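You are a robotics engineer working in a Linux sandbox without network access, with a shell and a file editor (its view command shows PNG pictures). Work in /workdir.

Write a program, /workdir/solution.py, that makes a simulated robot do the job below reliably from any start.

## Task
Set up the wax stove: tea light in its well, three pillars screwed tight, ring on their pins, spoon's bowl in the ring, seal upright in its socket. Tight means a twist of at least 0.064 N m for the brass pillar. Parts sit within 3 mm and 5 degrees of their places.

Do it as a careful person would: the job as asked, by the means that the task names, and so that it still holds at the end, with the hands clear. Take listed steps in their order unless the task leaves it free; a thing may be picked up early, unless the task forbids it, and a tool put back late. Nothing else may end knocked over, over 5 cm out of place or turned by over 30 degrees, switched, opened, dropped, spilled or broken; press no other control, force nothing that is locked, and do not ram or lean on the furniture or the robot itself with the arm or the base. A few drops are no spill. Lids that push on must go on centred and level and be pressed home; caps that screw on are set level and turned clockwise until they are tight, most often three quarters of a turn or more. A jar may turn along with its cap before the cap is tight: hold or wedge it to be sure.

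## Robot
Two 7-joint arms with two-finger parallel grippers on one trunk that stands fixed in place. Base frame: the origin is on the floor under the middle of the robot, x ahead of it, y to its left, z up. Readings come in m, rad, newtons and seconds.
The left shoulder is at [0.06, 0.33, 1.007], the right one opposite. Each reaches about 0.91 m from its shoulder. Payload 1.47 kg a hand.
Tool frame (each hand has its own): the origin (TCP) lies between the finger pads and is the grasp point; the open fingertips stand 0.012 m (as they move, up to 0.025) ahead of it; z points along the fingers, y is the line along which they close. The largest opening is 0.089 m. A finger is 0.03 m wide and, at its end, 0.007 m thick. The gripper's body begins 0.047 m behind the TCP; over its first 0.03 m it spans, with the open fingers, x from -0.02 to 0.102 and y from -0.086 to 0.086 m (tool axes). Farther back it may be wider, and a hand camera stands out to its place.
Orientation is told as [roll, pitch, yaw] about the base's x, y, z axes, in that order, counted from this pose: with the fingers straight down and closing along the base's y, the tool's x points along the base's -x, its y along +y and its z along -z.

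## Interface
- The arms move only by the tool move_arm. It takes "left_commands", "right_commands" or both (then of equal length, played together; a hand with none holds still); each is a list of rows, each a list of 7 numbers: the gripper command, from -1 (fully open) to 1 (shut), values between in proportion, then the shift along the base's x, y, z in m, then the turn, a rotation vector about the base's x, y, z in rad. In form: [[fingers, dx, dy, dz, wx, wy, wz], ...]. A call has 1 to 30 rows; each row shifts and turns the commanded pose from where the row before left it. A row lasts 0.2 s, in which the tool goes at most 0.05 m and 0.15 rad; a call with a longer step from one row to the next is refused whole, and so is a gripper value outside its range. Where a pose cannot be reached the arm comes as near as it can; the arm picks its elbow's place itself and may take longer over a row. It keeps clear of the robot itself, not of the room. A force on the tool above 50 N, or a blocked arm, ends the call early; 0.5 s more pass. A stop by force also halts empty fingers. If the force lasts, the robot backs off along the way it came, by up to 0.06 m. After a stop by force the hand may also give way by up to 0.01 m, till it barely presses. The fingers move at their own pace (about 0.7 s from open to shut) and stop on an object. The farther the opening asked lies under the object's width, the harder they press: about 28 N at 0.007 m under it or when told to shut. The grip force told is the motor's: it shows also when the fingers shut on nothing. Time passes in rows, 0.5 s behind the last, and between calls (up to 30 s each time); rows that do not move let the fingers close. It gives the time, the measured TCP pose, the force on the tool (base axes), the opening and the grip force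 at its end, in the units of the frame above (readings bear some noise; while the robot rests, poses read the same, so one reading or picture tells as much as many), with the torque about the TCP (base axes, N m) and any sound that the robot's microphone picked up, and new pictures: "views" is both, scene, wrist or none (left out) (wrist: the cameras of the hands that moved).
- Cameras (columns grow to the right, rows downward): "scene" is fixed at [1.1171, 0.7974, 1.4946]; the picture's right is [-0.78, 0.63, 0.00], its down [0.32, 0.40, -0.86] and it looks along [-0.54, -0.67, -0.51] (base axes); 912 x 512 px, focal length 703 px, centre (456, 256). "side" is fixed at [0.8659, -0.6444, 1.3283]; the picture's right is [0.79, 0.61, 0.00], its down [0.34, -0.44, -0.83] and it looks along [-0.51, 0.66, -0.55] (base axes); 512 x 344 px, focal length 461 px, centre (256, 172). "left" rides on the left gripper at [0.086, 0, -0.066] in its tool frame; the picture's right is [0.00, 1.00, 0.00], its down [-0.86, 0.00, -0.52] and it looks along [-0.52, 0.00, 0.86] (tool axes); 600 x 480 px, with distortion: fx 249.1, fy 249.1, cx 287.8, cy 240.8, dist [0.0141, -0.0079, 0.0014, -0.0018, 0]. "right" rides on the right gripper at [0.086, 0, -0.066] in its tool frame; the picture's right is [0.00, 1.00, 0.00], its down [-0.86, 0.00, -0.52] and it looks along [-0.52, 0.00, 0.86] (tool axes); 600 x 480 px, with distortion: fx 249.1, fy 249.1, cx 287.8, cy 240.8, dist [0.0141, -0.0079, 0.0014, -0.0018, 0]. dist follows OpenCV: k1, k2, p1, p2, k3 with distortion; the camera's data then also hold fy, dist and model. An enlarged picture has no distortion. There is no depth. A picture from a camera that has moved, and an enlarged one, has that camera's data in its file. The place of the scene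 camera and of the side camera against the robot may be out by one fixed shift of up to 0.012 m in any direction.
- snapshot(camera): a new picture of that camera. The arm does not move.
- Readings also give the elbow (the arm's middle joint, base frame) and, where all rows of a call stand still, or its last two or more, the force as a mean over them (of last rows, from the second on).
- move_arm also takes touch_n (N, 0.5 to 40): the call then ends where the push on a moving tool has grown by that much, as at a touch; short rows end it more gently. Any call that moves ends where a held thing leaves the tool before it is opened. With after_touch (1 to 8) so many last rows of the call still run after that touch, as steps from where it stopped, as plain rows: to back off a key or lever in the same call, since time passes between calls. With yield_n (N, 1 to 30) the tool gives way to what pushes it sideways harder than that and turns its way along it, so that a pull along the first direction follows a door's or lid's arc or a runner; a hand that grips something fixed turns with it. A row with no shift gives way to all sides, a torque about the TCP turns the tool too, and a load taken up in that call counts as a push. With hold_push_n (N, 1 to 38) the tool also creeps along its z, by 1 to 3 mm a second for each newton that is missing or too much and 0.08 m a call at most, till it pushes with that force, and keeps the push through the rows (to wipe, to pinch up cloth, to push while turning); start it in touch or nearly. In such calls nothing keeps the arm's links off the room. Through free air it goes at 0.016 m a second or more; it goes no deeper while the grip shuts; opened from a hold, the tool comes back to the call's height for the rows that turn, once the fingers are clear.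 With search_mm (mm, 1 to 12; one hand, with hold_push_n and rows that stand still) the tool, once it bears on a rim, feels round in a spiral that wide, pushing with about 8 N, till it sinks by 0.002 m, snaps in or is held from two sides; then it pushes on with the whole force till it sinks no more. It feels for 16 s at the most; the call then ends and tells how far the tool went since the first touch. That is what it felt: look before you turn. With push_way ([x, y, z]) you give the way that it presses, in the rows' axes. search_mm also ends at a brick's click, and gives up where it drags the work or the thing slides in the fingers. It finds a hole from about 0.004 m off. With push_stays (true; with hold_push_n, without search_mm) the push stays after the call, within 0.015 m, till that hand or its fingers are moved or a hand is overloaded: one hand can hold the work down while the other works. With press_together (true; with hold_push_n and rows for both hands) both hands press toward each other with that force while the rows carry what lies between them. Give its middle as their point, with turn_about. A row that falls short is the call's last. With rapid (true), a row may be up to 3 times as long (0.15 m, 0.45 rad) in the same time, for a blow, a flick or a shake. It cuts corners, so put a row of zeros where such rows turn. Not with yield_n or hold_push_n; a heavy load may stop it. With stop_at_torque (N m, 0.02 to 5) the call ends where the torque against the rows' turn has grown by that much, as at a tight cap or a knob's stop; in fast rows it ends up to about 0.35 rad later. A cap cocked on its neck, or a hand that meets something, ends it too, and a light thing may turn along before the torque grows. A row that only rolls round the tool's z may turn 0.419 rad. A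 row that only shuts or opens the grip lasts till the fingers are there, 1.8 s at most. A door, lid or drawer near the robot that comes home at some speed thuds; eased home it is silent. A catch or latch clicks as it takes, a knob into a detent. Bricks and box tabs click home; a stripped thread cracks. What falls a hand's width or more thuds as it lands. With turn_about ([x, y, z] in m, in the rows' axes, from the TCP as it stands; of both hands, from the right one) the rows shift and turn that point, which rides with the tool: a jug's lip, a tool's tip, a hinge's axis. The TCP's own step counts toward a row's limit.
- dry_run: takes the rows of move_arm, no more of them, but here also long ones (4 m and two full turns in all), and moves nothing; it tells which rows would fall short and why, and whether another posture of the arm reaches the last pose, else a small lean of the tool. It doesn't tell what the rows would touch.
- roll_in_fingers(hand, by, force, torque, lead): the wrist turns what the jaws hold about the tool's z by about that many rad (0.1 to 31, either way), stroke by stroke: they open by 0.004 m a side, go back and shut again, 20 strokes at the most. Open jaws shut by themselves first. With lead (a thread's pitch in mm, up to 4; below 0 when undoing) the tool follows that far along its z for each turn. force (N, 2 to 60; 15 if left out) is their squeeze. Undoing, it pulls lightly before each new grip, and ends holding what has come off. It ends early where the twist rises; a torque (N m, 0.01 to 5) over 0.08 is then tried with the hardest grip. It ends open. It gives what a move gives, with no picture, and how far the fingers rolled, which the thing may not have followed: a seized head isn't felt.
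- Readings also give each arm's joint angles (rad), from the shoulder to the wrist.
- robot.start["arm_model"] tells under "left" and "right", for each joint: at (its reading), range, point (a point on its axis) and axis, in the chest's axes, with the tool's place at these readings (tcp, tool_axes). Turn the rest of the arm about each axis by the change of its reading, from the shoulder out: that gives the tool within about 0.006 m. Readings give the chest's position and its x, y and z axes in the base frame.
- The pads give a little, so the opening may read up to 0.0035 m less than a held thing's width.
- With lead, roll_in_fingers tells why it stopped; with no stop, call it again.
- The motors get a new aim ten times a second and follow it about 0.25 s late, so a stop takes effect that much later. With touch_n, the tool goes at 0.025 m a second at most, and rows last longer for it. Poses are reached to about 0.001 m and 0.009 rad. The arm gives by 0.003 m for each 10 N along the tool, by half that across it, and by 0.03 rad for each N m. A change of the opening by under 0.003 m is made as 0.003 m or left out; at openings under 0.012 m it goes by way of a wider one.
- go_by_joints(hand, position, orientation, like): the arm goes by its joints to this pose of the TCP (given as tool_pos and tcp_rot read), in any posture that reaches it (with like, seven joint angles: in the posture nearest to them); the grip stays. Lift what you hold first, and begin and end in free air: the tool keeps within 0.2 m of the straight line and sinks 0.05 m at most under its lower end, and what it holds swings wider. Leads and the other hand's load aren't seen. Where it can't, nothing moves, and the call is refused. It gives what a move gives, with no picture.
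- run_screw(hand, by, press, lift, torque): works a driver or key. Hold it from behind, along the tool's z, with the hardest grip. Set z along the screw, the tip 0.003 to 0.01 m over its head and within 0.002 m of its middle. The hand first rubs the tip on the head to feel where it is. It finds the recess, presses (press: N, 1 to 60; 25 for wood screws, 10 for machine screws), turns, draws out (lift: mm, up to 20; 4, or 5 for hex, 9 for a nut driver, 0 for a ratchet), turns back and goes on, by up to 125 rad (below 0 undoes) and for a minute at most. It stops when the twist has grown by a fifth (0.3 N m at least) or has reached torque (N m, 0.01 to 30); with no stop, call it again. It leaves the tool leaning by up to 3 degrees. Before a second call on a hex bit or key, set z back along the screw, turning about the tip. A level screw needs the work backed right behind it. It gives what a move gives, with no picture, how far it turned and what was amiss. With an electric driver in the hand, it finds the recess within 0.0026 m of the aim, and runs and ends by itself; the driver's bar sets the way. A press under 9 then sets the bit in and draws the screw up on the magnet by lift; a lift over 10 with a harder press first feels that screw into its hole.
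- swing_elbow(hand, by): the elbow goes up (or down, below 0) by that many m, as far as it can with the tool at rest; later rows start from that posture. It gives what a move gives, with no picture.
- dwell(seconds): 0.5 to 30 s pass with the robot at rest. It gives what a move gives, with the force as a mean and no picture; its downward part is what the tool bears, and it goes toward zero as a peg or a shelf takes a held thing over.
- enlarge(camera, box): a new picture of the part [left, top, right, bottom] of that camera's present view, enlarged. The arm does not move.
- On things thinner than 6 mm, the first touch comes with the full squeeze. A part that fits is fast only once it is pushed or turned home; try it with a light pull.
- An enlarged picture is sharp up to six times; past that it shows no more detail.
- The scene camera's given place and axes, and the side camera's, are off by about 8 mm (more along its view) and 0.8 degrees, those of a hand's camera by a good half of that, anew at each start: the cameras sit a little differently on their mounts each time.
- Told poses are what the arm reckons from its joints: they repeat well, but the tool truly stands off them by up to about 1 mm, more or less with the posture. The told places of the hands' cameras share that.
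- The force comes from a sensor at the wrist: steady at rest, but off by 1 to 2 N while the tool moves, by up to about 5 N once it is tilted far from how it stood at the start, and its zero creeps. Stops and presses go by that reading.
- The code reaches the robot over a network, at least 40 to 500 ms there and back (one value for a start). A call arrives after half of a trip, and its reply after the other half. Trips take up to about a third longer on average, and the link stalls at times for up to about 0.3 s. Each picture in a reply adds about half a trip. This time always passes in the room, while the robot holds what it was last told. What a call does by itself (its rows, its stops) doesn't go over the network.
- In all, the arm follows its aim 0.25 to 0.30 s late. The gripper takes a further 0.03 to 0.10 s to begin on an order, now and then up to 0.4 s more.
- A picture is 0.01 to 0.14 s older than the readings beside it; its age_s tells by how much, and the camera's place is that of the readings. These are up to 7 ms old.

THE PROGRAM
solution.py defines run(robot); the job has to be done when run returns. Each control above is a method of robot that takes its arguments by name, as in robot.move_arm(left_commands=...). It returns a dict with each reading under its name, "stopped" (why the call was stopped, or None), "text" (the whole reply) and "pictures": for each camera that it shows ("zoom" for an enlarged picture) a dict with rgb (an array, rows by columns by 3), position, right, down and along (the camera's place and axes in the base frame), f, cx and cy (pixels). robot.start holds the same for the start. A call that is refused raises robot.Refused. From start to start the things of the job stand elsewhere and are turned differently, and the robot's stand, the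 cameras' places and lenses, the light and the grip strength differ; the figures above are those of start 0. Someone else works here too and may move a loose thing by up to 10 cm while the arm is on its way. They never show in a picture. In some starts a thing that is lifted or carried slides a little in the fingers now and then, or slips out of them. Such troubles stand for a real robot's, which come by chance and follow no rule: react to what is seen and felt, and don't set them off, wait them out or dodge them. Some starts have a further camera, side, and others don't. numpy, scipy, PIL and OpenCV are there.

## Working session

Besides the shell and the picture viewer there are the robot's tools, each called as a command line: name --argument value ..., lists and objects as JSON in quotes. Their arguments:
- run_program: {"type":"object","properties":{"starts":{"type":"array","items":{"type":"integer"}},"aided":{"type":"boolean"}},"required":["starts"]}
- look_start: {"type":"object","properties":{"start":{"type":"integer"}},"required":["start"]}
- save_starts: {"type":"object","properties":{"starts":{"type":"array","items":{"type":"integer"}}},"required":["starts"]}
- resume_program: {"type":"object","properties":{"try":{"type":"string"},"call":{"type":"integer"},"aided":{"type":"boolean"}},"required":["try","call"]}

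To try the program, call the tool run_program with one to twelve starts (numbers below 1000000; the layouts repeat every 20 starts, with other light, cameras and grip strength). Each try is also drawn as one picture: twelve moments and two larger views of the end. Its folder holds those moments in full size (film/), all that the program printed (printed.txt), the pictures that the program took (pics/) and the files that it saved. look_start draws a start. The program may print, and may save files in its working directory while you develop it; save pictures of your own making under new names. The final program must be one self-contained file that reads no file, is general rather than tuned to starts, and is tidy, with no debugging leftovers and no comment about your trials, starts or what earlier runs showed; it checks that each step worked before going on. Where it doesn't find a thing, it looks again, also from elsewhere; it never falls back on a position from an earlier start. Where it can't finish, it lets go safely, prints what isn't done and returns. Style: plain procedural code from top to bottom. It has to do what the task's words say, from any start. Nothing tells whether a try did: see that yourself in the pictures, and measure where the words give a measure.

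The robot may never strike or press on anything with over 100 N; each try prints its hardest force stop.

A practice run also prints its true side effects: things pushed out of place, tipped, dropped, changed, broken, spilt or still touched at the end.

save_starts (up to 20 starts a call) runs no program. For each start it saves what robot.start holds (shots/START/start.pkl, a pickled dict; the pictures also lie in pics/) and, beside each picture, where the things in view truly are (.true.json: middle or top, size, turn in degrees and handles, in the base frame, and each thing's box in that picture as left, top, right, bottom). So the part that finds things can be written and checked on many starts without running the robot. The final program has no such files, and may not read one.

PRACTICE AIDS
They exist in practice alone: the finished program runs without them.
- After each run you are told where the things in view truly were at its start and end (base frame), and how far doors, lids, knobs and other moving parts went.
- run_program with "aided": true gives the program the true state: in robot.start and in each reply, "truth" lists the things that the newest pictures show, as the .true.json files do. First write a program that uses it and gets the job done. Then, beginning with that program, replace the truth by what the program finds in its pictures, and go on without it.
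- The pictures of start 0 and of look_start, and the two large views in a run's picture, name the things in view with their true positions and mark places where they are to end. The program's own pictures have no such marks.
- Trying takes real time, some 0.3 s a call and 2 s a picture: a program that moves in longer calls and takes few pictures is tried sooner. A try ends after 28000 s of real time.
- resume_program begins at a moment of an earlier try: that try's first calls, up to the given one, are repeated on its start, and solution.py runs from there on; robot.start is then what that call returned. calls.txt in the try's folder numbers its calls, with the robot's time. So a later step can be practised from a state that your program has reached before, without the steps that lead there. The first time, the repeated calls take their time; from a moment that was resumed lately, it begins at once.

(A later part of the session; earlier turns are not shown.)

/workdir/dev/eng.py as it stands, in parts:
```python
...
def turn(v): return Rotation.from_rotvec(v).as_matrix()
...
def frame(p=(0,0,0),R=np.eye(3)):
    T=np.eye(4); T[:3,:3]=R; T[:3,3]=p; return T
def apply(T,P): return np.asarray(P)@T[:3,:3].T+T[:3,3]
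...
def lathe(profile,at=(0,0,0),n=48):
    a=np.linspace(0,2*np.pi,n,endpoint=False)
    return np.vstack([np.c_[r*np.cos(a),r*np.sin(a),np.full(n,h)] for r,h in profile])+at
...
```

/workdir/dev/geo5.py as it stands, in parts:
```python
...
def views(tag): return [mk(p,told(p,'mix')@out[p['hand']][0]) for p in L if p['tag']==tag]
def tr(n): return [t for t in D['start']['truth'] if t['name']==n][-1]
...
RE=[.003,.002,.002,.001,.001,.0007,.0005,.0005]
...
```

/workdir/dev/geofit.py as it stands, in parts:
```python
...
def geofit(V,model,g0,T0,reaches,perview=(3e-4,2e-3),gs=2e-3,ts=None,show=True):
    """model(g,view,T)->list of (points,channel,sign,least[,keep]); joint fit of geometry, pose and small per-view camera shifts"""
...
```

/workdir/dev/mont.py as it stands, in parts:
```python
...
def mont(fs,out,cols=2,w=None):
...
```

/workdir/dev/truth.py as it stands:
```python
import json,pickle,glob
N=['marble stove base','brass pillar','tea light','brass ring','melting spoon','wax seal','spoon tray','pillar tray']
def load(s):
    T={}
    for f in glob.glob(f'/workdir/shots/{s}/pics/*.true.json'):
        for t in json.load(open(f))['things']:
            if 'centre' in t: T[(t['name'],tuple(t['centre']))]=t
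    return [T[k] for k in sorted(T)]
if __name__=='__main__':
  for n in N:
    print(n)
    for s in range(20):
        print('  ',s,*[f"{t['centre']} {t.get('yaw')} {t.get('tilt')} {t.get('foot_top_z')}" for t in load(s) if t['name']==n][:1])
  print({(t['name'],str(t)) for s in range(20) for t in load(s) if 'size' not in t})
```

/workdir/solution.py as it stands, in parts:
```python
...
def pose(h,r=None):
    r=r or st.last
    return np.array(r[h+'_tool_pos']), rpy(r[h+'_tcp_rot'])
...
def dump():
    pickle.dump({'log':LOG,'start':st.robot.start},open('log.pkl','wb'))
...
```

View /workdir/dev/m3.png

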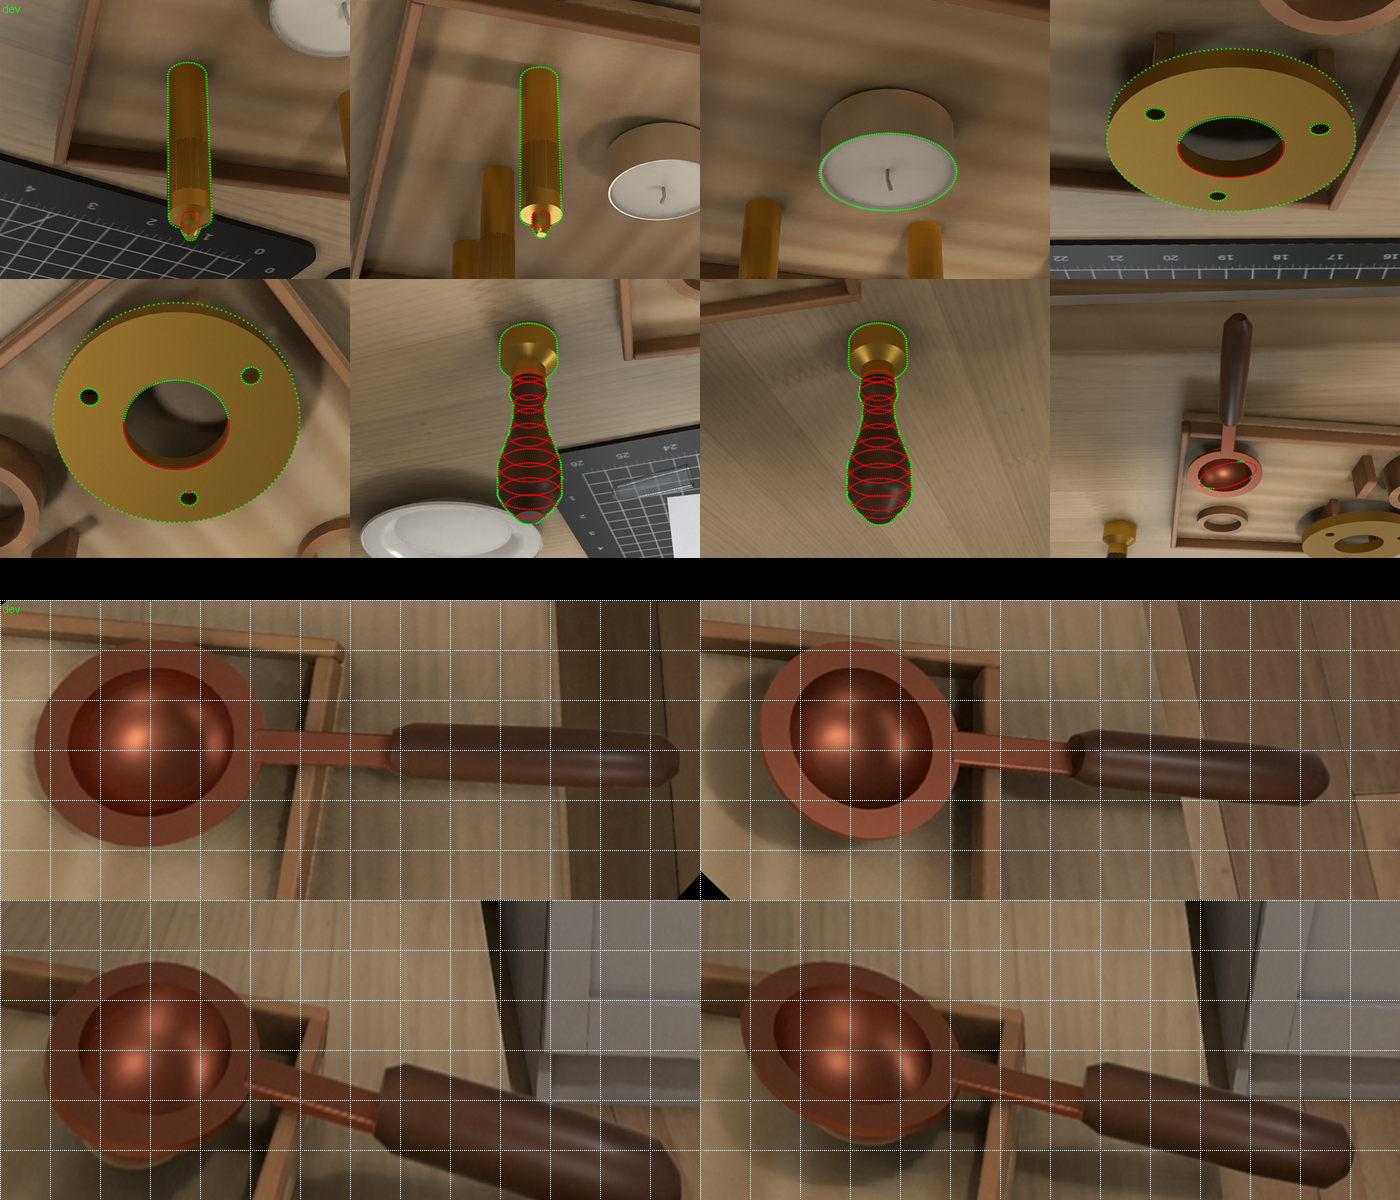

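```bash
cd /workdir
cat > dev/geo6.py <<'E'
exec(open('dev/geo5.py').read().split("print('pillar')")[0])
V=views('melting spoon'); t=tr('melting spoon')
R=turn([0,0,np.radians(t['yaw'])]); 
def along(profile,z): return lathe(profile,n=24)[:,[2,0,1]]+[0,0,z]
def m(g,v,T):
    A=lambda P,n,uv:P[:,0]<9
    return [(lathe([(g[0],0),(g[0],-g[1])]),'red',1,.02,A,[2,4]),(lathe([(g[2],0)]),'red',1,.02),
      (np.array([[x,y,z] for x in (.019,.05) for y in (-g[3],g[3]) for z in (g[4],g[5])]),'red',1,.02,A,[0,3]),
      (along([(g[6],g[7]),(g[8],g[9]),(g[10],g[11]),(g[12],g[13])],g[14]),'light',-1,.04,A,[2]),
      (lathe([(g[15]*np.cos(a),-g[16]*np.sin(a)) for a in np.linspace(0,1.5,8)]),'red',1,.02,A,[0])]
g0=np.array([21,2,15,3.5,.5,-2,4.5,49,6,53,6,101,3,106,1,16,15])/1e3
best=None
for pit in (-.14,.14,0):
  for rol in (-.14,0,.14):
    T0=frame(np.array(t['centre'])+R@[-.0425,0,.004-0.0425*np.sin(-pit)],R@turn([rol,pit,0]))
    g,T,Ts=geofit(V,m,g0,T0,[.006,.004,.003,.002,.001],ts=[.01]*3+[.3,.3,.1],gs=1e-6,show=False)
    q=sum(ok.sum() for v in V for uv,ok in v['dbg'].values())
    if best is None or q>best[0]: best=(q,T)
g,T,Ts=geofit(V,m,g0,best[1],RE+[.0005]*3,ts=[.01]*3+[.3,.3,.1])
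print(apply(inv(T),t['centre'])*1e3,np.degrees(np.arccos(T[2,2])))
mont([dbg(v) for v in V],'dev/m.png',2)
E
python3 dev/geo6.py
```

```text
med [0.09 0.04 0.05 0.05] 
g [ 20.93   1.68  14.97   3.57  -0.13  -1.24   4.44  46.27   5.85  51.14   6.24 101.12   2.86 106.     1.38  15.69  14.55] 
T [ 457.71 -153.88  781.33] [-12.59   1.73 174.72]
[42.57  0.57 -2.24] 8.310351998180348
```

View /workdir/dev/m.png

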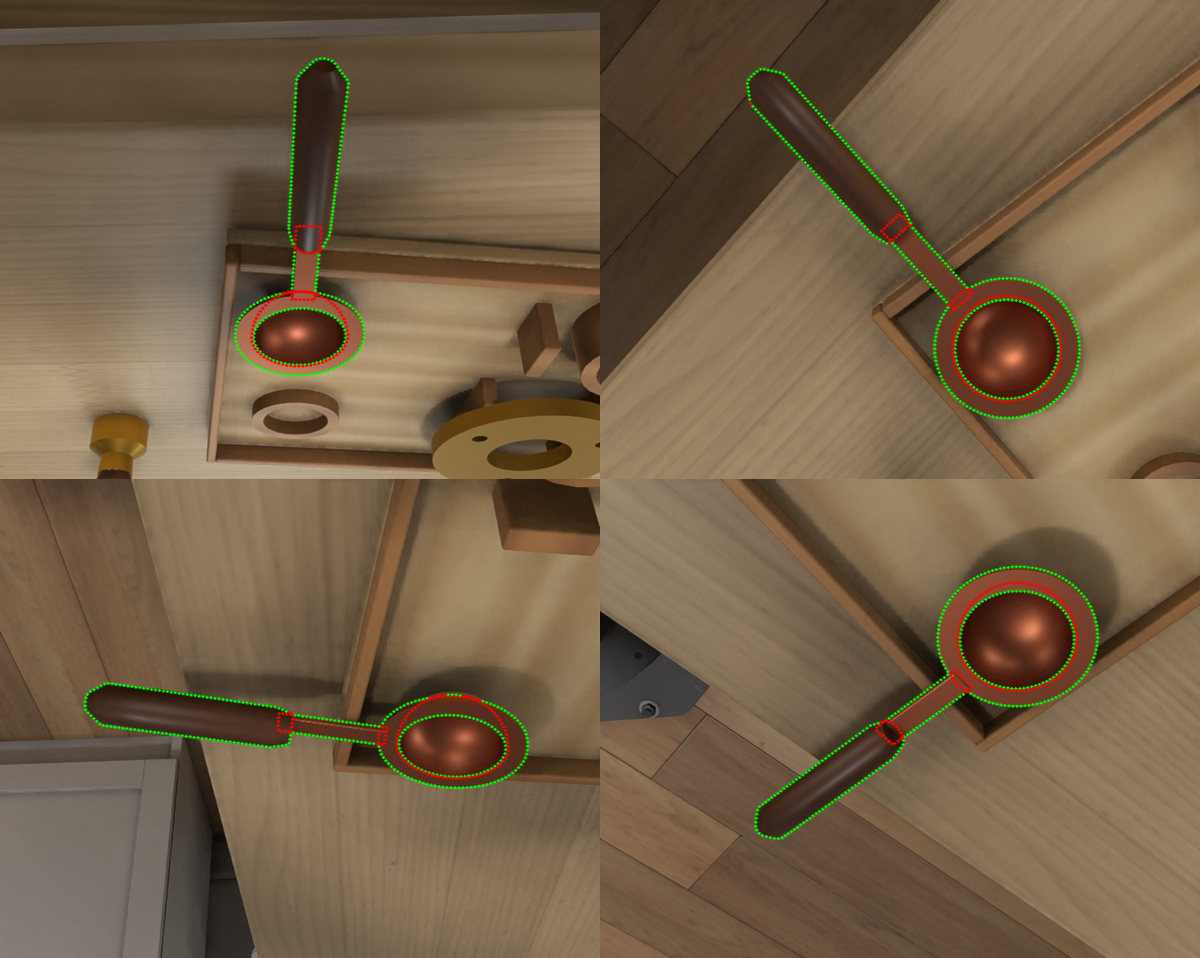

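```bash
cd /workdir
python3 - <<'E'
import sys; sys.path.insert(0,'dev')
from truth import load
import numpy as np
def r(p,z): return '%3d/%3d'%tuple(1000*np.hypot(np.hypot(p[0]-.06,p[1]-s)-.076,z+.247-1.007) for s in (.33,-.33))
for s in range(20):
    T=load(s); g=lambda n:[t for t in T if t['name']==n]
    b=g('marble stove base')[0]; a=np.radians(b['yaw']); u=lambda a:np.array([np.cos(a),np.sin(a)]); c=np.array(b['centre'][:2]); w=c-.042*u(a)
    print('%2d'%s,'studs',*[r(w+.029*u(a+np.radians(k)),.84) for k in (90,210,330)],'pil',*[r(t['centre'],.82) for t in g('brass pillar')],'tea',r(g('tea light')[0]['centre'],.8),'well',r(w,.88),'sock',r(c+.058*u(a),.87),'ring',r(g('brass ring')[0]['centre'],.8),'seal',r(g('wax seal')[0]['centre'],.85))
E
```

```text
 0 studs 630/540 657/589 607/567 pil 463/604 448/644 440/687 tea 453/742 well 637/572 sock 538/531 ring 686/407 seal 770/451
 1 studs 578/579 543/532 592/543 pil 585/697 574/734 568/773 tea 426/633 well 578/558 sock 672/585 ring 781/537 seal 834/521
 2 studs 326/531 336/484 372/523 pil 375/700 389/753 408/804 tea 314/672 well 356/520 sock 429/596 ring 530/476 seal 681/445
 3 studs 497/618 490/657 450/612 pil 435/840 440/804 452/771 tea 392/746 well 487/635 sock 413/545 ring 554/484 seal 696/454
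 4 studs 558/647 510/632 525/598 pil 464/725 477/775 495/826 tea 422/795 well 538/631 sock 573/567 ring 649/504 seal 722/433
 5 studs 482/553 470/503 517/534 pil 468/747 483/712 501/679 tea 556/803 well 497/537 sock 589/599 ring 638/477 seal 792/472
 6 studs 403/603 389/554 436/583 pil 377/779 385/742 400/706 tea 335/724 well 419/586 sock 510/645 ring 527/458 seal 519/390
 7 studs 552/553 591/599 545/594 pil 480/814 483/774 489/734 tea 425/784 well 569/589 sock 478/583 ring 658/513 seal 747/574
 8 studs 633/619 637/662 592/620 pil 478/687 469/727 466/769 tea 380/646 well 627/639 sock 538/556 ring 635/464 seal 549/328
 9 studs 593/610 543/591 564/560 pil 397/723 425/699 457/678 tea 355/640 well 573/593 sock 618/537 ring 637/421 seal 712/519
10 studs 468/549 449/585 418/538 pil 395/702 398/748 409/797 tea 351/751 well 454/564 sock 399/469 ring 554/468 seal 641/361
11 studs 553/552 544/504 590/540 pil 540/827 544/789 552/752 tea 589/703 well 569/539 sock 660/611 ring 720/541 seal 816/509
12 studs 450/551 402/524 439/501 pil 424/660 430/710 442/760 tea 374/731 well 439/533 sock 512/494 ring 594/426 seal 663/524
13 studs 568/432 545/465 518/417 pil 367/651 386/612 410/575 tea 314/529 well 551/446 sock 503/351 ring 695/384 seal 738/359
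14 studs 483/540 467/490 515/516 pil 462/735 484/707 510/681 tea 462/638 well 496/523 sock 590/576 ring 676/498 seal 702/458
15 studs 517/590 554/636 508/629 pil 457/850 458/811 464/774 tea 378/732 well 533/625 sock 441/616 ring 618/521 seal 691/506
16 studs 446/566 425/599 397/551 pil 351/688 359/737 375/789 tea 297/695 well 432/579 sock 383/482 ring 520/418 seal 570/292
17 studs 426/508 391/467 439/464 pil 340/708 345/664 356/620 tea 305/597 well 428/487 sock 520/490 ring 629/359 seal 683/313
18 studs 527/459 557/431 577/481 pil 504/610 504/657 510/707 tea 438/726 well 560/465 sock 605/560 ring 745/485 seal 826/499
19 studs 564/639 554/591 601/630 pil 516/797 532/846 551/896 tea 469/808 well 579/626 sock 671/702 ring 662/555 seal 704/528
```

```bash
mkdir -p /workdir/src; cd /workdir; cat > src/a_head.py <<'E'
"""Sets up the wax stove: tea light, three pillars, ring, spoon and seal.

Poses are 4 x 4 matrices in the robot's base frame. Lengths are in metres, except
where a table of a part's shape is marked as millimetres.
"""
from types import SimpleNamespace

import cv2
import numpy as np
from scipy.ndimage import map_coordinates
from scipy.optimize import least_squares
from scipy.spatial.transform import Rotation

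MM = 0.001
X, Y, Z = np.eye(3)
inv = np.linalg.inv
norm = np.linalg.norm


class Unfinished(Exception):
    """The job cannot go on; the text says why."""


# ---------------------------------------------------------------- geometry

def unit(v):
    return v / (norm(v, axis=-1, keepdims=True) + 1e-12)


def turn(v):
    return Rotation.from_rotvec(v).as_matrix()


def rotvec(R):
    return Rotation.from_matrix(R).as_rotvec()


def frame(place=(0, 0, 0), axes=np.eye(3)):
    T = np.eye(4)
    T[:3, :3], T[:3, 3] = axes, place
    return T


def spin(angle):
    return frame(axes=turn(angle * Z))


def nudge(x):
    return frame(x[:3], turn(x[3:]))


def apply(T, points):
    return np.asarray(points) @ T[:3, :3].T + T[:3, 3]


def raised(T, by):
    return frame(by * Z) @ T


def angle_between(a, b):
    return np.arctan2(norm(np.cross(a, b)), a @ b)


def swing(a, b):
    """The shortest rotation vector that takes direction a to direction b."""
    return unit(np.cross(a, b)) * angle_between(a, b)


def polar(radius, angle, height=0.0):
    return np.array([radius * np.cos(angle), radius * np.sin(angle), height])


def lathe(profile, at=(0, 0, 0), count=48):
    """Points of a turned shape about z, from (radius, height) pairs in millimetres."""
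    angles = np.linspace(0, 2 * np.pi, count, endpoint=False)
    return np.array([polar(r, a, h) for r, h in profile for a in angles]) * MM + at


def block(xs, ys, zs):
    """Points of a box, from coordinates in millimetres."""
    return np.array([[x, y, z] for x in xs for y in ys for z in zs]) * MM


E
cat > src/b_parts.py <<'E'
# ---------------------------------------------------------------- the parts

THIRDS = np.radians([90, 210, 330])
WELL = np.array([-42 * MM, 0, 0])
SOCKET = np.array([58 * MM, 0, 0])
STUDS = [WELL + polar(29 * MM, a) for a in THIRDS]
SLAB_HEIGHT = 22 * MM
WELL_DEPTH = 5 * MM
SOCKET_DEPTH = 10 * MM
STUD_HEIGHT = 8 * MM
PILLAR_HEIGHT = 50.5 * MM
RING_HEIGHT = 7 * MM


def piece(points, channel, sign, kind="solid"):
    """A convex piece of a part, inside which sign * channel is higher than around it.

    Solid pieces together make the part's silhouette. A "face" is a flat mark on the
    part's top, a "bore" a hole of which the near edge shows, and a "top" a flat top
    of which the far edges show.
    """
    return SimpleNamespace(points=points, channel=channel, sign=sign, kind=kind)


SHAPES = {
    "base": [piece(lathe([(21.24, 0)], WELL), "marble", -1, "face"),
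             piece(lathe([(14.63, 0)], SOCKET), "marble", -1, "face"),
             piece(block((-100.1, 100.1), (-50.1, 50.1), (0,)), "marble", 1, "top")]
    + [piece(lathe([(2.45, 0), (2.45, 6.76), (1.44, 8)], at, 24), "marble", -1) for at in STUDS],
    "tea light": [piece(lathe([(19.1, 16)]), "warm", -1, "face")],
    "pillar": [piece(lathe([(5.9, 0), (5.9, 50.5)]), "yellow", 1),
               piece(lathe([(2.55, 50.5), (2.55, 54), (1.4, 56.6)], count=24), "yellow", 1)],
    "ring": [piece(lathe([(38.9, 0), (38.9, 7)], count=96), "yellow", 1),
             piece(lathe([(16.65, 7)]), "yellow", -1, "bore")]
    + [piece(lathe([(2.96, 7)], polar(29 * MM, a), 24), "light", -1, "face") for a in THIRDS],
    "spoon": [piece(lathe([(20.93, 0), (20.93, 1.7)]), "red", 1),
              piece(lathe([(14.97, 1.7)]), "red", 1, "face"),
              piece(block((19, 48), (-3.57, 3.57), (0.4, 1.6)), "red", 1),
              piece(lathe([(4.44, 46.3), (5.85, 51.1), (6.24, 101.1), (2.86, 106)],
                          count=24)[:, [2, 0, 1]] + 3.1 * MM * Z, "light", -1),
              piece(lathe([(15.8 * np.cos(a), 1.7 - 14.8 * np.sin(a))
                           for a in np.linspace(0.1, 1.5, 7)], count=24), "red", 1)],
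    "seal": [piece(lathe([(12.3, 0), (12.3, 11.2), (7, 14)]), "yellow", 1),
             piece(lathe([(7.1, 21), (7.7, 26), (7.7, 28), (6.05, 33)], count=24), "light", -1),
             piece(lathe([(6.05, 33), (6.5, 40), (7.9, 48)], count=24), "light", -1),
             piece(lathe([(7.9, 48), (10.3, 56), (11.85, 62), (11.85, 68), (11.7, 74),
                          (8.7, 79), (4, 84)], count=32), "light", -1)],
}


E
cat > src/c_arm.py <<'E'
# ---------------------------------------------------------------- the arms

SIDE = {"left": 1, "right": -1}
OTHER = {"left": "right", "right": "left"}
DOWN = np.diag([-1.0, 1.0, -1.0])
OPEN = 0.089
WRIST_BACK, WRIST_ASIDE = 0.247, 0.076


def call(job, control, **arguments):
    reply = getattr(job.robot, control)(**arguments)
    if "left_tool_pos" in reply:
        job.now, job.settled = reply, control == "dwell"
    return reply


def settle(job):
    if not job.settled:
        call(job, "dwell", seconds=0.5)


def tool(job, hand):
    axes = Rotation.from_euler("xyz", job.now[hand + "_tcp_rot"]).as_matrix() @ DOWN
    return frame(job.now[hand + "_tool_pos"], axes)


def gap(job, hand):
    return job.now[hand + "_finger_gap"]


def fingertip(opening):
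    """How far the fingertips stand ahead of the TCP; the fingers swing on a linkage."""
    return np.sqrt(0.055 ** 2 - (opening / 2 - 0.009) ** 2) - 0.030


def bearing(job, hand, place):
    return np.arctan2(*(place - job.shoulder[hand])[1::-1])


def stretch(job, hand, T):
    """The distance from shoulder to wrist that a tool pose needs."""
    way = T[:3, 3] - WRIST_BACK * T[:3, 2] - job.shoulder[hand]
    along = way @ T[:3, 2]
    return np.hypot(norm(way - along * T[:3, 2]) - WRIST_ASIDE, along)


def lean_and_twist(job, hand, T, near=np.pi):
    """A tool pose's lean from the plumb line, and its twist.

    The twist is the tool's yaw counted from the bearing of the shoulder, in the way
    that the last joint turns; that joint's stops lie near 0 and 2 pi.
    """
    lean = swing(-Z, T[:3, 2])
    upright = turn(-lean) @ T[:3, :3] @ DOWN
    twist = SIDE[hand] * (np.arctan2(upright[1, 0], upright[0, 0]) - bearing(job, hand, T[:3, 3]))
    return lean, (twist - near + np.pi) % (2 * np.pi) + near - np.pi


def posed(job, hand, place, twist, lean=np.zeros(3)):
    yaw = bearing(job, hand, place) + SIDE[hand] * twist
    return frame(place, turn(lean) @ turn(yaw * Z) @ DOWN)


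def rows_to(job, hand, goal, step, near):
    """Rows along a straight line to the goal, turning the way the last joint allows."""
    start = tool(job, hand)
    lean0, twist0 = lean_and_twist(job, hand, start, job.now[hand + "_joint angles"][6] + np.pi)
    lean1, twist1 = lean_and_twist(job, hand, goal, twist0 if near else np.pi)
    way = goal[:3, 3] - start[:3, 3]
    yaw0 = bearing(job, hand, start[:3, 3]) + SIDE[hand] * twist0
    yaw1 = bearing(job, hand, goal[:3, 3]) + SIDE[hand] * twist1
    count = int(max(norm(way) / step, (abs(yaw1 - yaw0) + norm(lean1 - lean0)) / 0.14)) + 1
    axes = [turn(lean0 + s * (lean1 - lean0)) @ turn((yaw0 + s * (yaw1 - yaw0)) * Z)
            for s in np.linspace(0, 1, count + 1)]
    return [[job.grip[hand], *way / count, *rotvec(b @ a.T)] for a, b in zip(axes, axes[1:])]


def play(job, hand, rows, **options):
    rows = np.array(rows, float).tolist()
    for first in range(0, len(rows), 30):
        reply = call(job, "move_arm", **{hand + "_commands": rows[first:first + 30]}, **options)
        if reply["stopped"]:
            break
    return reply


def move(job, hand, goal, step=0.045, near=True, **options):
    return play(job, hand, rows_to(job, hand, goal, step, near), **options)


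def set_fingers(job, hand, opening):
    job.grip[hand] = float(np.clip(1 - 2 * opening / OPEN, -1, 1))
    return play(job, hand, [[job.grip[hand], 0, 0, 0, 0, 0, 0]])


def trim(job, hand, goal, point, within=0.3 * MM, tries=4):
    """Takes out the arm's own sticking, till a point on the tool is at its goal."""
    for _ in range(tries):
        settle(job)
        miss = apply(goal, point) - apply(tool(job, hand), point)
        if norm(miss[:2]) < within and abs(miss[2]) < 3 * within:
            return
        play(job, hand, [[job.grip[hand], *np.clip(0.8 * miss, -0.02, 0.02), 0, 0, 0]])
    settle(job)


E
cat > src/d_cam.py <<'E'
# ---------------------------------------------------------------- pictures

LENS = frame([0.086, 0, -0.066], turn(-0.5436 * Y) @ turn(np.pi / 2 * Z))
LEAST_EDGE = {"marble": 0.05, "yellow": 0.05, "warm": 0.03, "red": 0.02, "light": 0.04}


def channels(rgb):
    """Maps in which the materials stand out, whatever the brightness."""
    smooth = cv2.GaussianBlur(rgb.astype(np.float32), (0, 0), 0.9)
    red, green, blue = np.moveaxis(smooth, 2, 0)
    r, g, b = np.log(red + 8), np.log(green + 8), np.log(blue + 8)
    return {"yellow": g - b, "red": r - g, "warm": r - b, "light": (r + g + b) / 3,
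            "marble": (1.5 * blue - 0.5 * red) / (np.percentile(green, 90) + 1)}


def look(job, hand, point, radius):
    """An enlarged picture of a ball round the point, from where the hand is."""
    settle(job)
    lens = job.robot.start["pictures"][hand]
    height, width = lens["rgb"].shape[:2]
    x, y, z = apply(inv(tool(job, hand) @ LENS @ job.mount[hand]), point)
    z = max(z, 0.03)
    half = np.array([width, height]) * np.clip(lens["f"] * radius / z / height, 1 / 12, 0.5)
    middle = np.clip(np.array([x, y]) / z * lens["f"] + [lens["cx"], lens["cy"]],
                     half, [width, height] - half)
    box = [int(round(v)) for v in (*(middle - half), *(middle + half))]
    picture = call(job, "enlarge", camera=hand, box=box)["pictures"]["zoom"]
    axes = np.array([picture["right"], picture["down"], picture["along"]]).T
    wrist = frame(job.now[hand + "_tool_pos"], turn(rotvec(axes)) @ LENS[:3, :3].T)
    return SimpleNamespace(hand=hand, wrist=wrist, pose=wrist @ LENS @ job.mount[hand],
                           f=picture["f"], centre=np.array([picture["cx"], picture["cy"]]) - 0.5,
                           maps=channels(picture["rgb"]), rgb=picture["rgb"],
                           fingers=[apply(wrist, p) for p in finger_shapes(gap(job, hand))])


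def finger_shapes(opening):
    """Convex outlines of the fingers, their links and the gripper's body, in the tool frame."""
    half, tip = opening / 2 / MM, fingertip(opening) / MM
    shapes = [block((-30, 30), (-60, 60), (-47, -80))]
    for side in (-1, 1):
        shapes.append(np.vstack([
            block((-15, 15), (side * half, side * (half + 7)), (tip,)),
            block((-15, 15), (side * half, side * (half + 12)), (tip - 38,))]))
        shapes.append(np.vstack([
            block((-19, 19), (side * (half + 3), side * (half + 24)), (tip - 36, tip - 60)),
            block((-19, 19), (side * 10, side * 48), (-60,))]))
    return shapes


def project(view, points):
    seen = (points - view.pose[:3, 3]) @ view.pose[:3, :3]
    return seen[..., :2] / np.maximum(seen[..., 2:], MM) * view.f + view.centre


def sample(image, pixels):
    return map_coordinates(image, [pixels[..., 1], pixels[..., 0]], order=1, cval=np.nan)


def hull(view, points):
    """The corners of a convex shape's outline: their indices, and their pixels."""
    pixels = project(view, points)
    corners = cv2.convexHull(pixels.astype(np.float32), returnPoints=False)[:, 0]
    return corners, pixels[corners]


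def covered(view, points, pixels, margin):
    corners = hull(view, points)[1]
    outward = unit((np.roll(corners, -1, 0) - corners)[:, ::-1] * [1, -1])
    return (pixels @ outward.T - (corners * outward).sum(1) < margin).all(1)


def outline(view, points):
    """Evenly spread points on a convex shape's outline, and its outward normals in the picture."""
    corners, pixels = hull(view, points)
    sides = np.roll(pixels, -1, 0) - pixels
    ends = np.r_[0, np.cumsum(norm(sides, axis=1) + 1e-6)]
    count = int(np.clip(ends[-1] / 5, 12, 100))
    marks = (np.arange(count) + 0.5) * ends[-1] / count
    side = np.searchsorted(ends, marks) - 1
    share = ((marks - ends[side]) / np.diff(ends)[side])[:, None]
    spots = points[corners[side]] * (1 - share) + points[np.roll(corners, -1)[side]] * share
    return spots, unit(sides[side][:, ::-1] * [1, -1])


def visible_outlines(view, shape, T, hidden):
    """For each piece of a shape at pose T, the points of its outline that the view can show."""
    eye = view.pose[:3, 3]
    placed = [apply(T, part.points) for part in shape]
    for part, points in zip(shape, placed):
        spots, normals = outline(view, points)
        pixels = project(view, spots)
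        keep = np.ones(len(spots), bool)
        if part.kind == "solid":
            for other, other_points in zip(shape, placed):
                if other is not part and other.kind == "solid":
                    keep &= ~covered(view, other_points, pixels + normals, 0.5)
        else:
            keep &= (eye - spots) @ T[:3, 2] > 0.15 * norm(eye - spots, axis=1)
        if part.kind == "bore":
            keep &= ((spots - points.mean(0)) * (eye - spots)).sum(1) > 0
        if part.kind == "top":
            share = apply(inv(T), spots)[:, :2] / part.points.max(0)[:2]
            beyond = share * apply(inv(T), eye)[:2] / part.points.max(0)[:2]
            keep &= ((abs(share) > 0.999) & (beyond < 1)).any(1) & (abs(share).min(1) < 0.8)
        for other_points in view.fingers + hidden:
            keep &= ~covered(view, other_points, pixels, 2.0)
        if keep.any():
            yield part, spots[keep], normals[keep]


def find_edges(view, part, spots, normals, reach):
    """Searches across an outline for the piece's edge: its offsets, where found, where in view."""
    scale = view.f / max(np.median(apply(inv(view.pose), spots)[:, 2]), 0.03)
    half = int(reach * scale) + 3
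    steps = np.arange(-half, half + 1.0)
    across = project(view, spots)[:, None] + normals[:, None] * steps[:, None]
    values = part.sign * sample(view.maps[part.channel], across)
    shown = np.isfinite(values).all(1)
    fall = np.nan_to_num(values[:, :-2] - values[:, 2:])
    peaks = fall[:, 1:-1] * ((fall[:, 1:-1] >= fall[:, :-2]) & (fall[:, 1:-1] > fall[:, 2:]))
    best = (peaks * (1 - 0.6 * (steps[2:-2] / half) ** 2)).argmax(1)
    row = np.arange(len(best))
    before, at, after = fall[row, best], fall[row, best + 1], fall[row, best + 2]
    offset = steps[best + 2] + 0.5 * (before - after) / np.minimum(before - 2 * at + after, -1e-9)
    return offset / scale, shown & (peaks[row, best] > LEAST_EDGE[part.channel]), shown


def fit(views, shape, T, spread, reaches, basis=None, hidden=()):
    """Moves a shape from pose T till its outlines lie on the edges in the views.

    spread is how far it may plausibly shift and turn along the axes of basis (its own
    frame if none is given). Gives the pose and the share of the outline that is matched.
    """
    basis = T if basis is None else basis
    local, x, matched = inv(basis) @ T, np.zeros(6), 0.0
    prior = np.diag(np.asarray(spread, float) ** -2.0)
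    for reach in np.array(reaches) * MM:
        slopes, offsets, total = [], [], 0
        for view in views:
            for part, spots, normals in visible_outlines(view, shape, T, list(hidden)):
                offset, found, shown = find_edges(view, part, spots, normals, reach)
                seen = apply(inv(view.pose), spots)
                push = np.c_[normals, -(normals * seen[:, :2] / seen[:, 2:]).sum(1)]
                push = push @ view.pose[:3, :3].T @ basis[:3, :3]
                arm = apply(inv(basis), spots) - x[:3]
                slopes.append(np.c_[push, np.cross(arm, push)][found])
                offsets.append(offset[found])
                total += shown.sum()
        if sum(map(len, offsets)) < 12:
            return T, 0.0
        J, r, step = np.vstack(slopes), np.concatenate(offsets), np.zeros(6)
        for softness in np.maximum(reach * np.array([1, 0.5, 0.3, 0.2, 0.2]), 0.12 * MM):
            weight = 1 / (1 + ((r - J @ step) / softness) ** 2) / max(0.5 * MM, reach) ** 2
            step = np.linalg.solve((J.T * weight) @ J + prior, (J.T * weight) @ r - prior @ x)
        x = np.r_[x[:3] + step[:3], rotvec(turn(step[3:]) @ turn(x[3:]))]
        T = basis @ nudge(x) @ local
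        matched = (abs(r - J @ step) < max(0.4 * MM, 0.4 * reach)).sum() / total
    return T, matched


E
cat > dev/hook.py <<'E'


# ---- DEV HOOKS
import pickle as _pk
np.set_printoptions(suppress=True, linewidth=200, precision=2)
_J = []
def say(*a):
    with open('dbg.txt', 'a') as f:
        print('%6.1f' % _J[0].now['t'] if _J else '', *a, file=f)
def show(T):
    return '%s ax %s yaw %.1f' % (T[:3, 3] * 1e3, np.degrees(T[:2, 2]), np.degrees(np.arctan2(T[1, 0], T[0, 0])))
_call, _look, _fit = call, look, fit
_n = [0]
def call(job, control, **k):
    if not _J: _J.append(job)
    r = _call(job, control, **k); _n[0] += 1
    if control not in ('enlarge', 'dwell', 'dry_run'):
        h = k.get('hand') or ('left' if 'left_commands' in k else 'right')
        opt = {a: b for a, b in k.items() if not a.endswith('_commands')}
        extra = [l for l in r['text'].split('\n') if not l.startswith(('left_', 'right_', 'chest', 't:'))]
        say('#%d' % _n[0], control if control != 'move_arm' else 'mv%d' % len(k[h + '_commands']), h[0], opt or '', np.array(r[h + '_tool_pos']) * 1e3, 'F', r[h + '_contact_force'], 'gap %.1f' % (1e3 * r[h + '_finger_gap']), r[h + '_gripper_force'], 'j7', r[h + '_joint angles'][6], r['stopped'] or '', *extra)
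    return r
def look(job, hand, point, radius):
    v = _look(job, hand, point, radius); v.n = _n[0]
    d = {k: x for k, x in vars(v).items() if k not in ('maps', 'rgb')}; d['gap'] = gap(job, hand)
    d['jpg'] = cv2.imencode('.png', v.rgb)[1]
    with open('views.pkl', 'ab') as f: _pk.dump(d, f)
    return v
def fit(views, shape, T, spread, reaches, basis=None, hidden=()):
    out, q = _fit(views, shape, T, spread, reaches, basis, hidden)
    name = ([k for k in SHAPES if SHAPES[k][0] is shape[0]] + ['?'])[0]
    with open('fits.pkl', 'ab') as f: _pk.dump(dict(views=[(getattr(v, 'n', -1), v.pose) for v in views], name=name, T0=T, T=out, q=q, spread=spread, reaches=reaches, basis=basis, hidden=hidden), f)
    if q > 0.3: say('   fit', name, [getattr(v, 'n', -1) for v in views], show(out), 'q %.2f' % q, 'moved', (out[:3, 3] - T[:3, 3]) * 1e3)
    return out, q
E
cat > dev/x1.py <<'E'
def truth(job,n): return [t for t in job.robot.start['truth'] if t['name']==n]
def eye_pose(job,hand,point,twist,pitch,distance):
    R=posed(job,hand,point,twist)[:3,:3]@turn(pitch*Y)
    return frame(point-R@apply(LENS,distance*Z),R)
def calibrate(job,hand,B):
    S=[]
    for tw,pt,d in [(0.6,-0.35,0.22),(0.6,0.15,0.22),(1.7,0,0.2),(2.9,0.35,0.22),(2.9,-0.2,0.22)]:
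        move(job,hand,eye_pose(job,hand,B[:3,3],tw,pt,d),near=False)
        v=look(job,hand,B[:3,3],0.115)
        T,q=fit([v],SHAPES['base'][:3],B,[.02]*3+[.03]*3,[12,8,6,4,2])
        T,q=fit([v],SHAPES['base'],T,[.02]*3+[.03]*3,[2,1,.6,.5])
        S.append((v.wrist@LENS,inv(v.pose)@T))
    def res(x):
        E=[inv(B@nudge(x[6:]))@c@nudge(x[:6])@A for c,A in S]
        return np.concatenate([np.r_[e[:3,3],rotvec(e[:3,:3])*.2] for e in E])*1e3
    s=least_squares(res,np.zeros(12),x_scale=1e-3); job.mount[hand]=nudge(s.x[:6]); say('cal',s.x*1e3,s.fun.std())
    return B@nudge(s.x[6:])
def mkjob(robot):
    st=robot.start
    return SimpleNamespace(robot=robot,now=st,settled=False,grip={h:-1.0 for h in SIDE},mount={h:np.eye(4) for h in SIDE},shoulder={h:np.array([.06,.33*SIDE[h],1.007]) for h in SIDE})
def run(robot):
    job=mkjob(robot); h='left'
    b=truth(job,'marble stove base')[0]; B=frame(np.array(b['centre'])+[0,0,.007])@spin(np.radians(b['yaw']))
    move(job,'right',posed(job,'right',np.array([.33,-.42,1.08]),0.8),near=False)
    B=calibrate(job,h,B); say('B',show(B))
    def locate(name,t,mid,rad):
        T=frame(np.r_[t['centre'][:2],t['foot_top_z'][0]+.0005]); V=[]
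        for tw in (1.0,2.2):
            move(job,h,eye_pose(job,h,T[:3,3]+mid*Z,tw,-.1,.24),near=False); V.append(look(job,h,T[:3,3]+mid*Z,rad))
        return fit(V,SHAPES[name],T,[.005]*3+[1e-4]*3,[3,2,1,.5,.5])[0]
    def pick(T,G,op):
        set_fingers(job,h,op); move(job,h,raised(G,.07),near=False); move(job,h,raised(G,.008)); trim(job,h,raised(G,.008),np.zeros(3)); move(job,h,G,touch_n=4)
        set_fingers(job,h,0); settle(job); H=inv(tool(job,h))@T; say('held',show(H))
        look(job,h,T[:3,3]+.02*Z,.035)
        move(job,h,raised(tool(job,h),.075),0.03)
        return H
    def inhand(name,H,mid,rad):
        v=look(job,h,apply(tool(job,h)@H,mid*Z),rad)
        T,q=fit([v],SHAPES[name],v.wrist@H,[.003,.001,.003,.005,.1,.005],[2,1,.6,.5,.5],basis=v.wrist@frame(.015*Z))
        say('   inhand',show(inv(v.wrist)@T)); return inv(v.wrist)@T
    T=locate('tea light',truth(job,'tea light')[0],.016,.03)
    G=posed(job,h,T[:3,3]+(.007+fingertip(.038))*Z,1.5)@frame([-.005,0,0])
    H=pick(T,G,.056); inhand('tea light',H,.012,.03)
    goals=[B@frame(WELL-WELL_DEPTH*Z)@spin(a)@inv(H) for a in np.linspace(0,2*np.pi,360)]
    goals=[g for g in goals if 0.6<lean_and_twist(job,h,g)[1]<3.5]
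    g=max(goals,key=lambda g:min(abs(apply(inv(g)@B,s)[0]) for s in STUDS))
    move(job,h,raised(g,.08),.03,near=False); move(job,h,raised(g,.009)); H2=inhand('tea light',H,.012,.04)
    trim(job,h,raised(g,.008),H[:3,3]); say('at',show(inv(B)@tool(job,h)@H))
    move(job,h,raised(g,-.002),.002,touch_n=3); settle(job); say('at',show(inv(B)@tool(job,h)@H),job.now['left_contact_force'])
    play(job,h,[[1,0,0,0,0,0,0]]*3,hold_push_n=5,search_mm=3); settle(job); say('at',show(inv(B)@tool(job,h)@H),job.now['left_contact_force'])
    set_fingers(job,h,.048); move(job,h,raised(tool(job,h),.03)); v=look(job,h,apply(B,WELL),.04)
    move(job,h,raised(tool(job,h),.06))
    for k in range(3):
        T=locate('pillar',truth(job,'brass pillar')[k],.028,.04)
        G=posed(job,h,T[:3,3]+.045*Z,2.6)
        H=pick(T,G,.03); inhand('pillar',H,.028,.035)
        g=posed(job,h,apply(B,STUDS[k])+.045*Z,2.6); g[:3,3]+=apply(B,STUDS[k])-(g@H)[:3,3]
        off=[0,.001,.002][k]; g=frame(off*X)@g
        move(job,h,raised(g,.08),.03,near=False); move(job,h,raised(g,.012)); H2=inhand('pillar',H,.025,.04)
        trim(job,h,raised(g,.011),H[:3,3]); at=lambda:say('at',(apply(inv(B)@tool(job,h),H[:3,3])-STUDS[k])*1e3,job.now['left_contact_force'],job.now['left_torque']); at()
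        move(job,h,raised(g,.0),.002,touch_n=3); settle(job); at(); look(job,h,apply(B,STUDS[k])+.01*Z,.02)
        if k>0: play(job,h,[[1,0,0,0,0,0,0]]*3,hold_push_n=5,search_mm=3); settle(job); at(); look(job,h,apply(B,STUDS[k])+.01*Z,.02)
        for i in range(4):
            r=call(job,'roll_in_fingers',hand=h,by=6.3,force=15,torque=0.1,lead=0.8); settle(job); at(); look(job,h,apply(B,STUDS[k])+.01*Z,.02)
        job.grip[h]=1-2*.03/OPEN; set_fingers(job,h,.03); move(job,h,raised(tool(job,h),.09))
E
cat src/[a-d]_*.py dev/hook.py dev/x1.py > solution.py; python3 -c "
import solution as s; print(s.LENS)"
```

```text
[[ 0.   -0.86 -0.52  0.09]
 [ 1.    0.    0.    0.  ]
 [ 0.   -0.52  0.86 -0.07]
 [ 0.    0.    0.    1.  ]]
```

run_program --starts '[5]' --aided true

```text
start 5: the program ran to its end; ended at 549 s after 218 calls; force stops 0; side effects: none; picture: runs/006_start5/film.png
truly, at the start (base frame, m): marble stove base middle [0.576, 0.025, 0.774], turned -15.0 degrees; tea light middle [0.689, 0.284, 0.768], turned 172.0 degrees; brass ring middle [0.583, -0.155, 0.783], turned -80.0 degrees; melting spoon middle [0.528, -0.331, 0.776], turned -89.0 degrees; wax seal middle [0.6, -0.344, 0.801], turned -151.0 degrees; brass pillar middle [0.599, 0.289, 0.796], turned -82.0 degrees; brass pillar middle [0.607, 0.234, 0.796], turned -82.0 degrees; brass pillar middle [0.614, 0.18, 0.796], turned -82.0 degrees; pillar tray middle [0.572, 0.23, 0.767], turned -82.0 degrees; spoon tray middle [0.563, -0.199, 0.772], turned -80.0 degrees; brush cap middle [0.75, -0.307, 0.768], turned 10.0 degrees
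truly, at the end (base frame, m): marble stove base middle [0.574, 0.025, 0.774], turned -15.0 degrees; tea light middle [0.534, 0.035, 0.784], turned 168.0 degrees; brass ring middle [0.583, -0.155, 0.783], turned -80.0 degrees; melting spoon middle [0.528, -0.331, 0.776], turned -89.0 degrees; wax seal middle [0.6, -0.344, 0.801], turned -151.0 degrees; brass pillar middle [0.54, 0.064, 0.81], turned 127.0 degrees; brass pillar middle [0.505, 0.028, 0.81], turned -106.0 degrees; brass pillar middle [0.554, 0.015, 0.81], turned -100.0 degrees; spoon tray middle [0.563, -0.199, 0.772], turned -80.0 degrees; pillar tray middle [0.571, 0.23, 0.767], turned -82.0 degrees; water brush middle [0.812, -0.078, 0.769], turned -89.0 degrees; lemon pencil middle [0.838, 0.214, 0.769], turned -119.0 degrees; yellow pencil middle [0.845, 0.209, 0.769], turned -119.0 degrees; orange pencil middle [0.852, 0.205, 0.769], turned -119.0 degrees; scarlet pencil middle [0.859, 0.201, 0.769], turned -119.0 degrees; cherry pencil middle [0.867, 0.197, 0.769], turned -119.0 degrees
```

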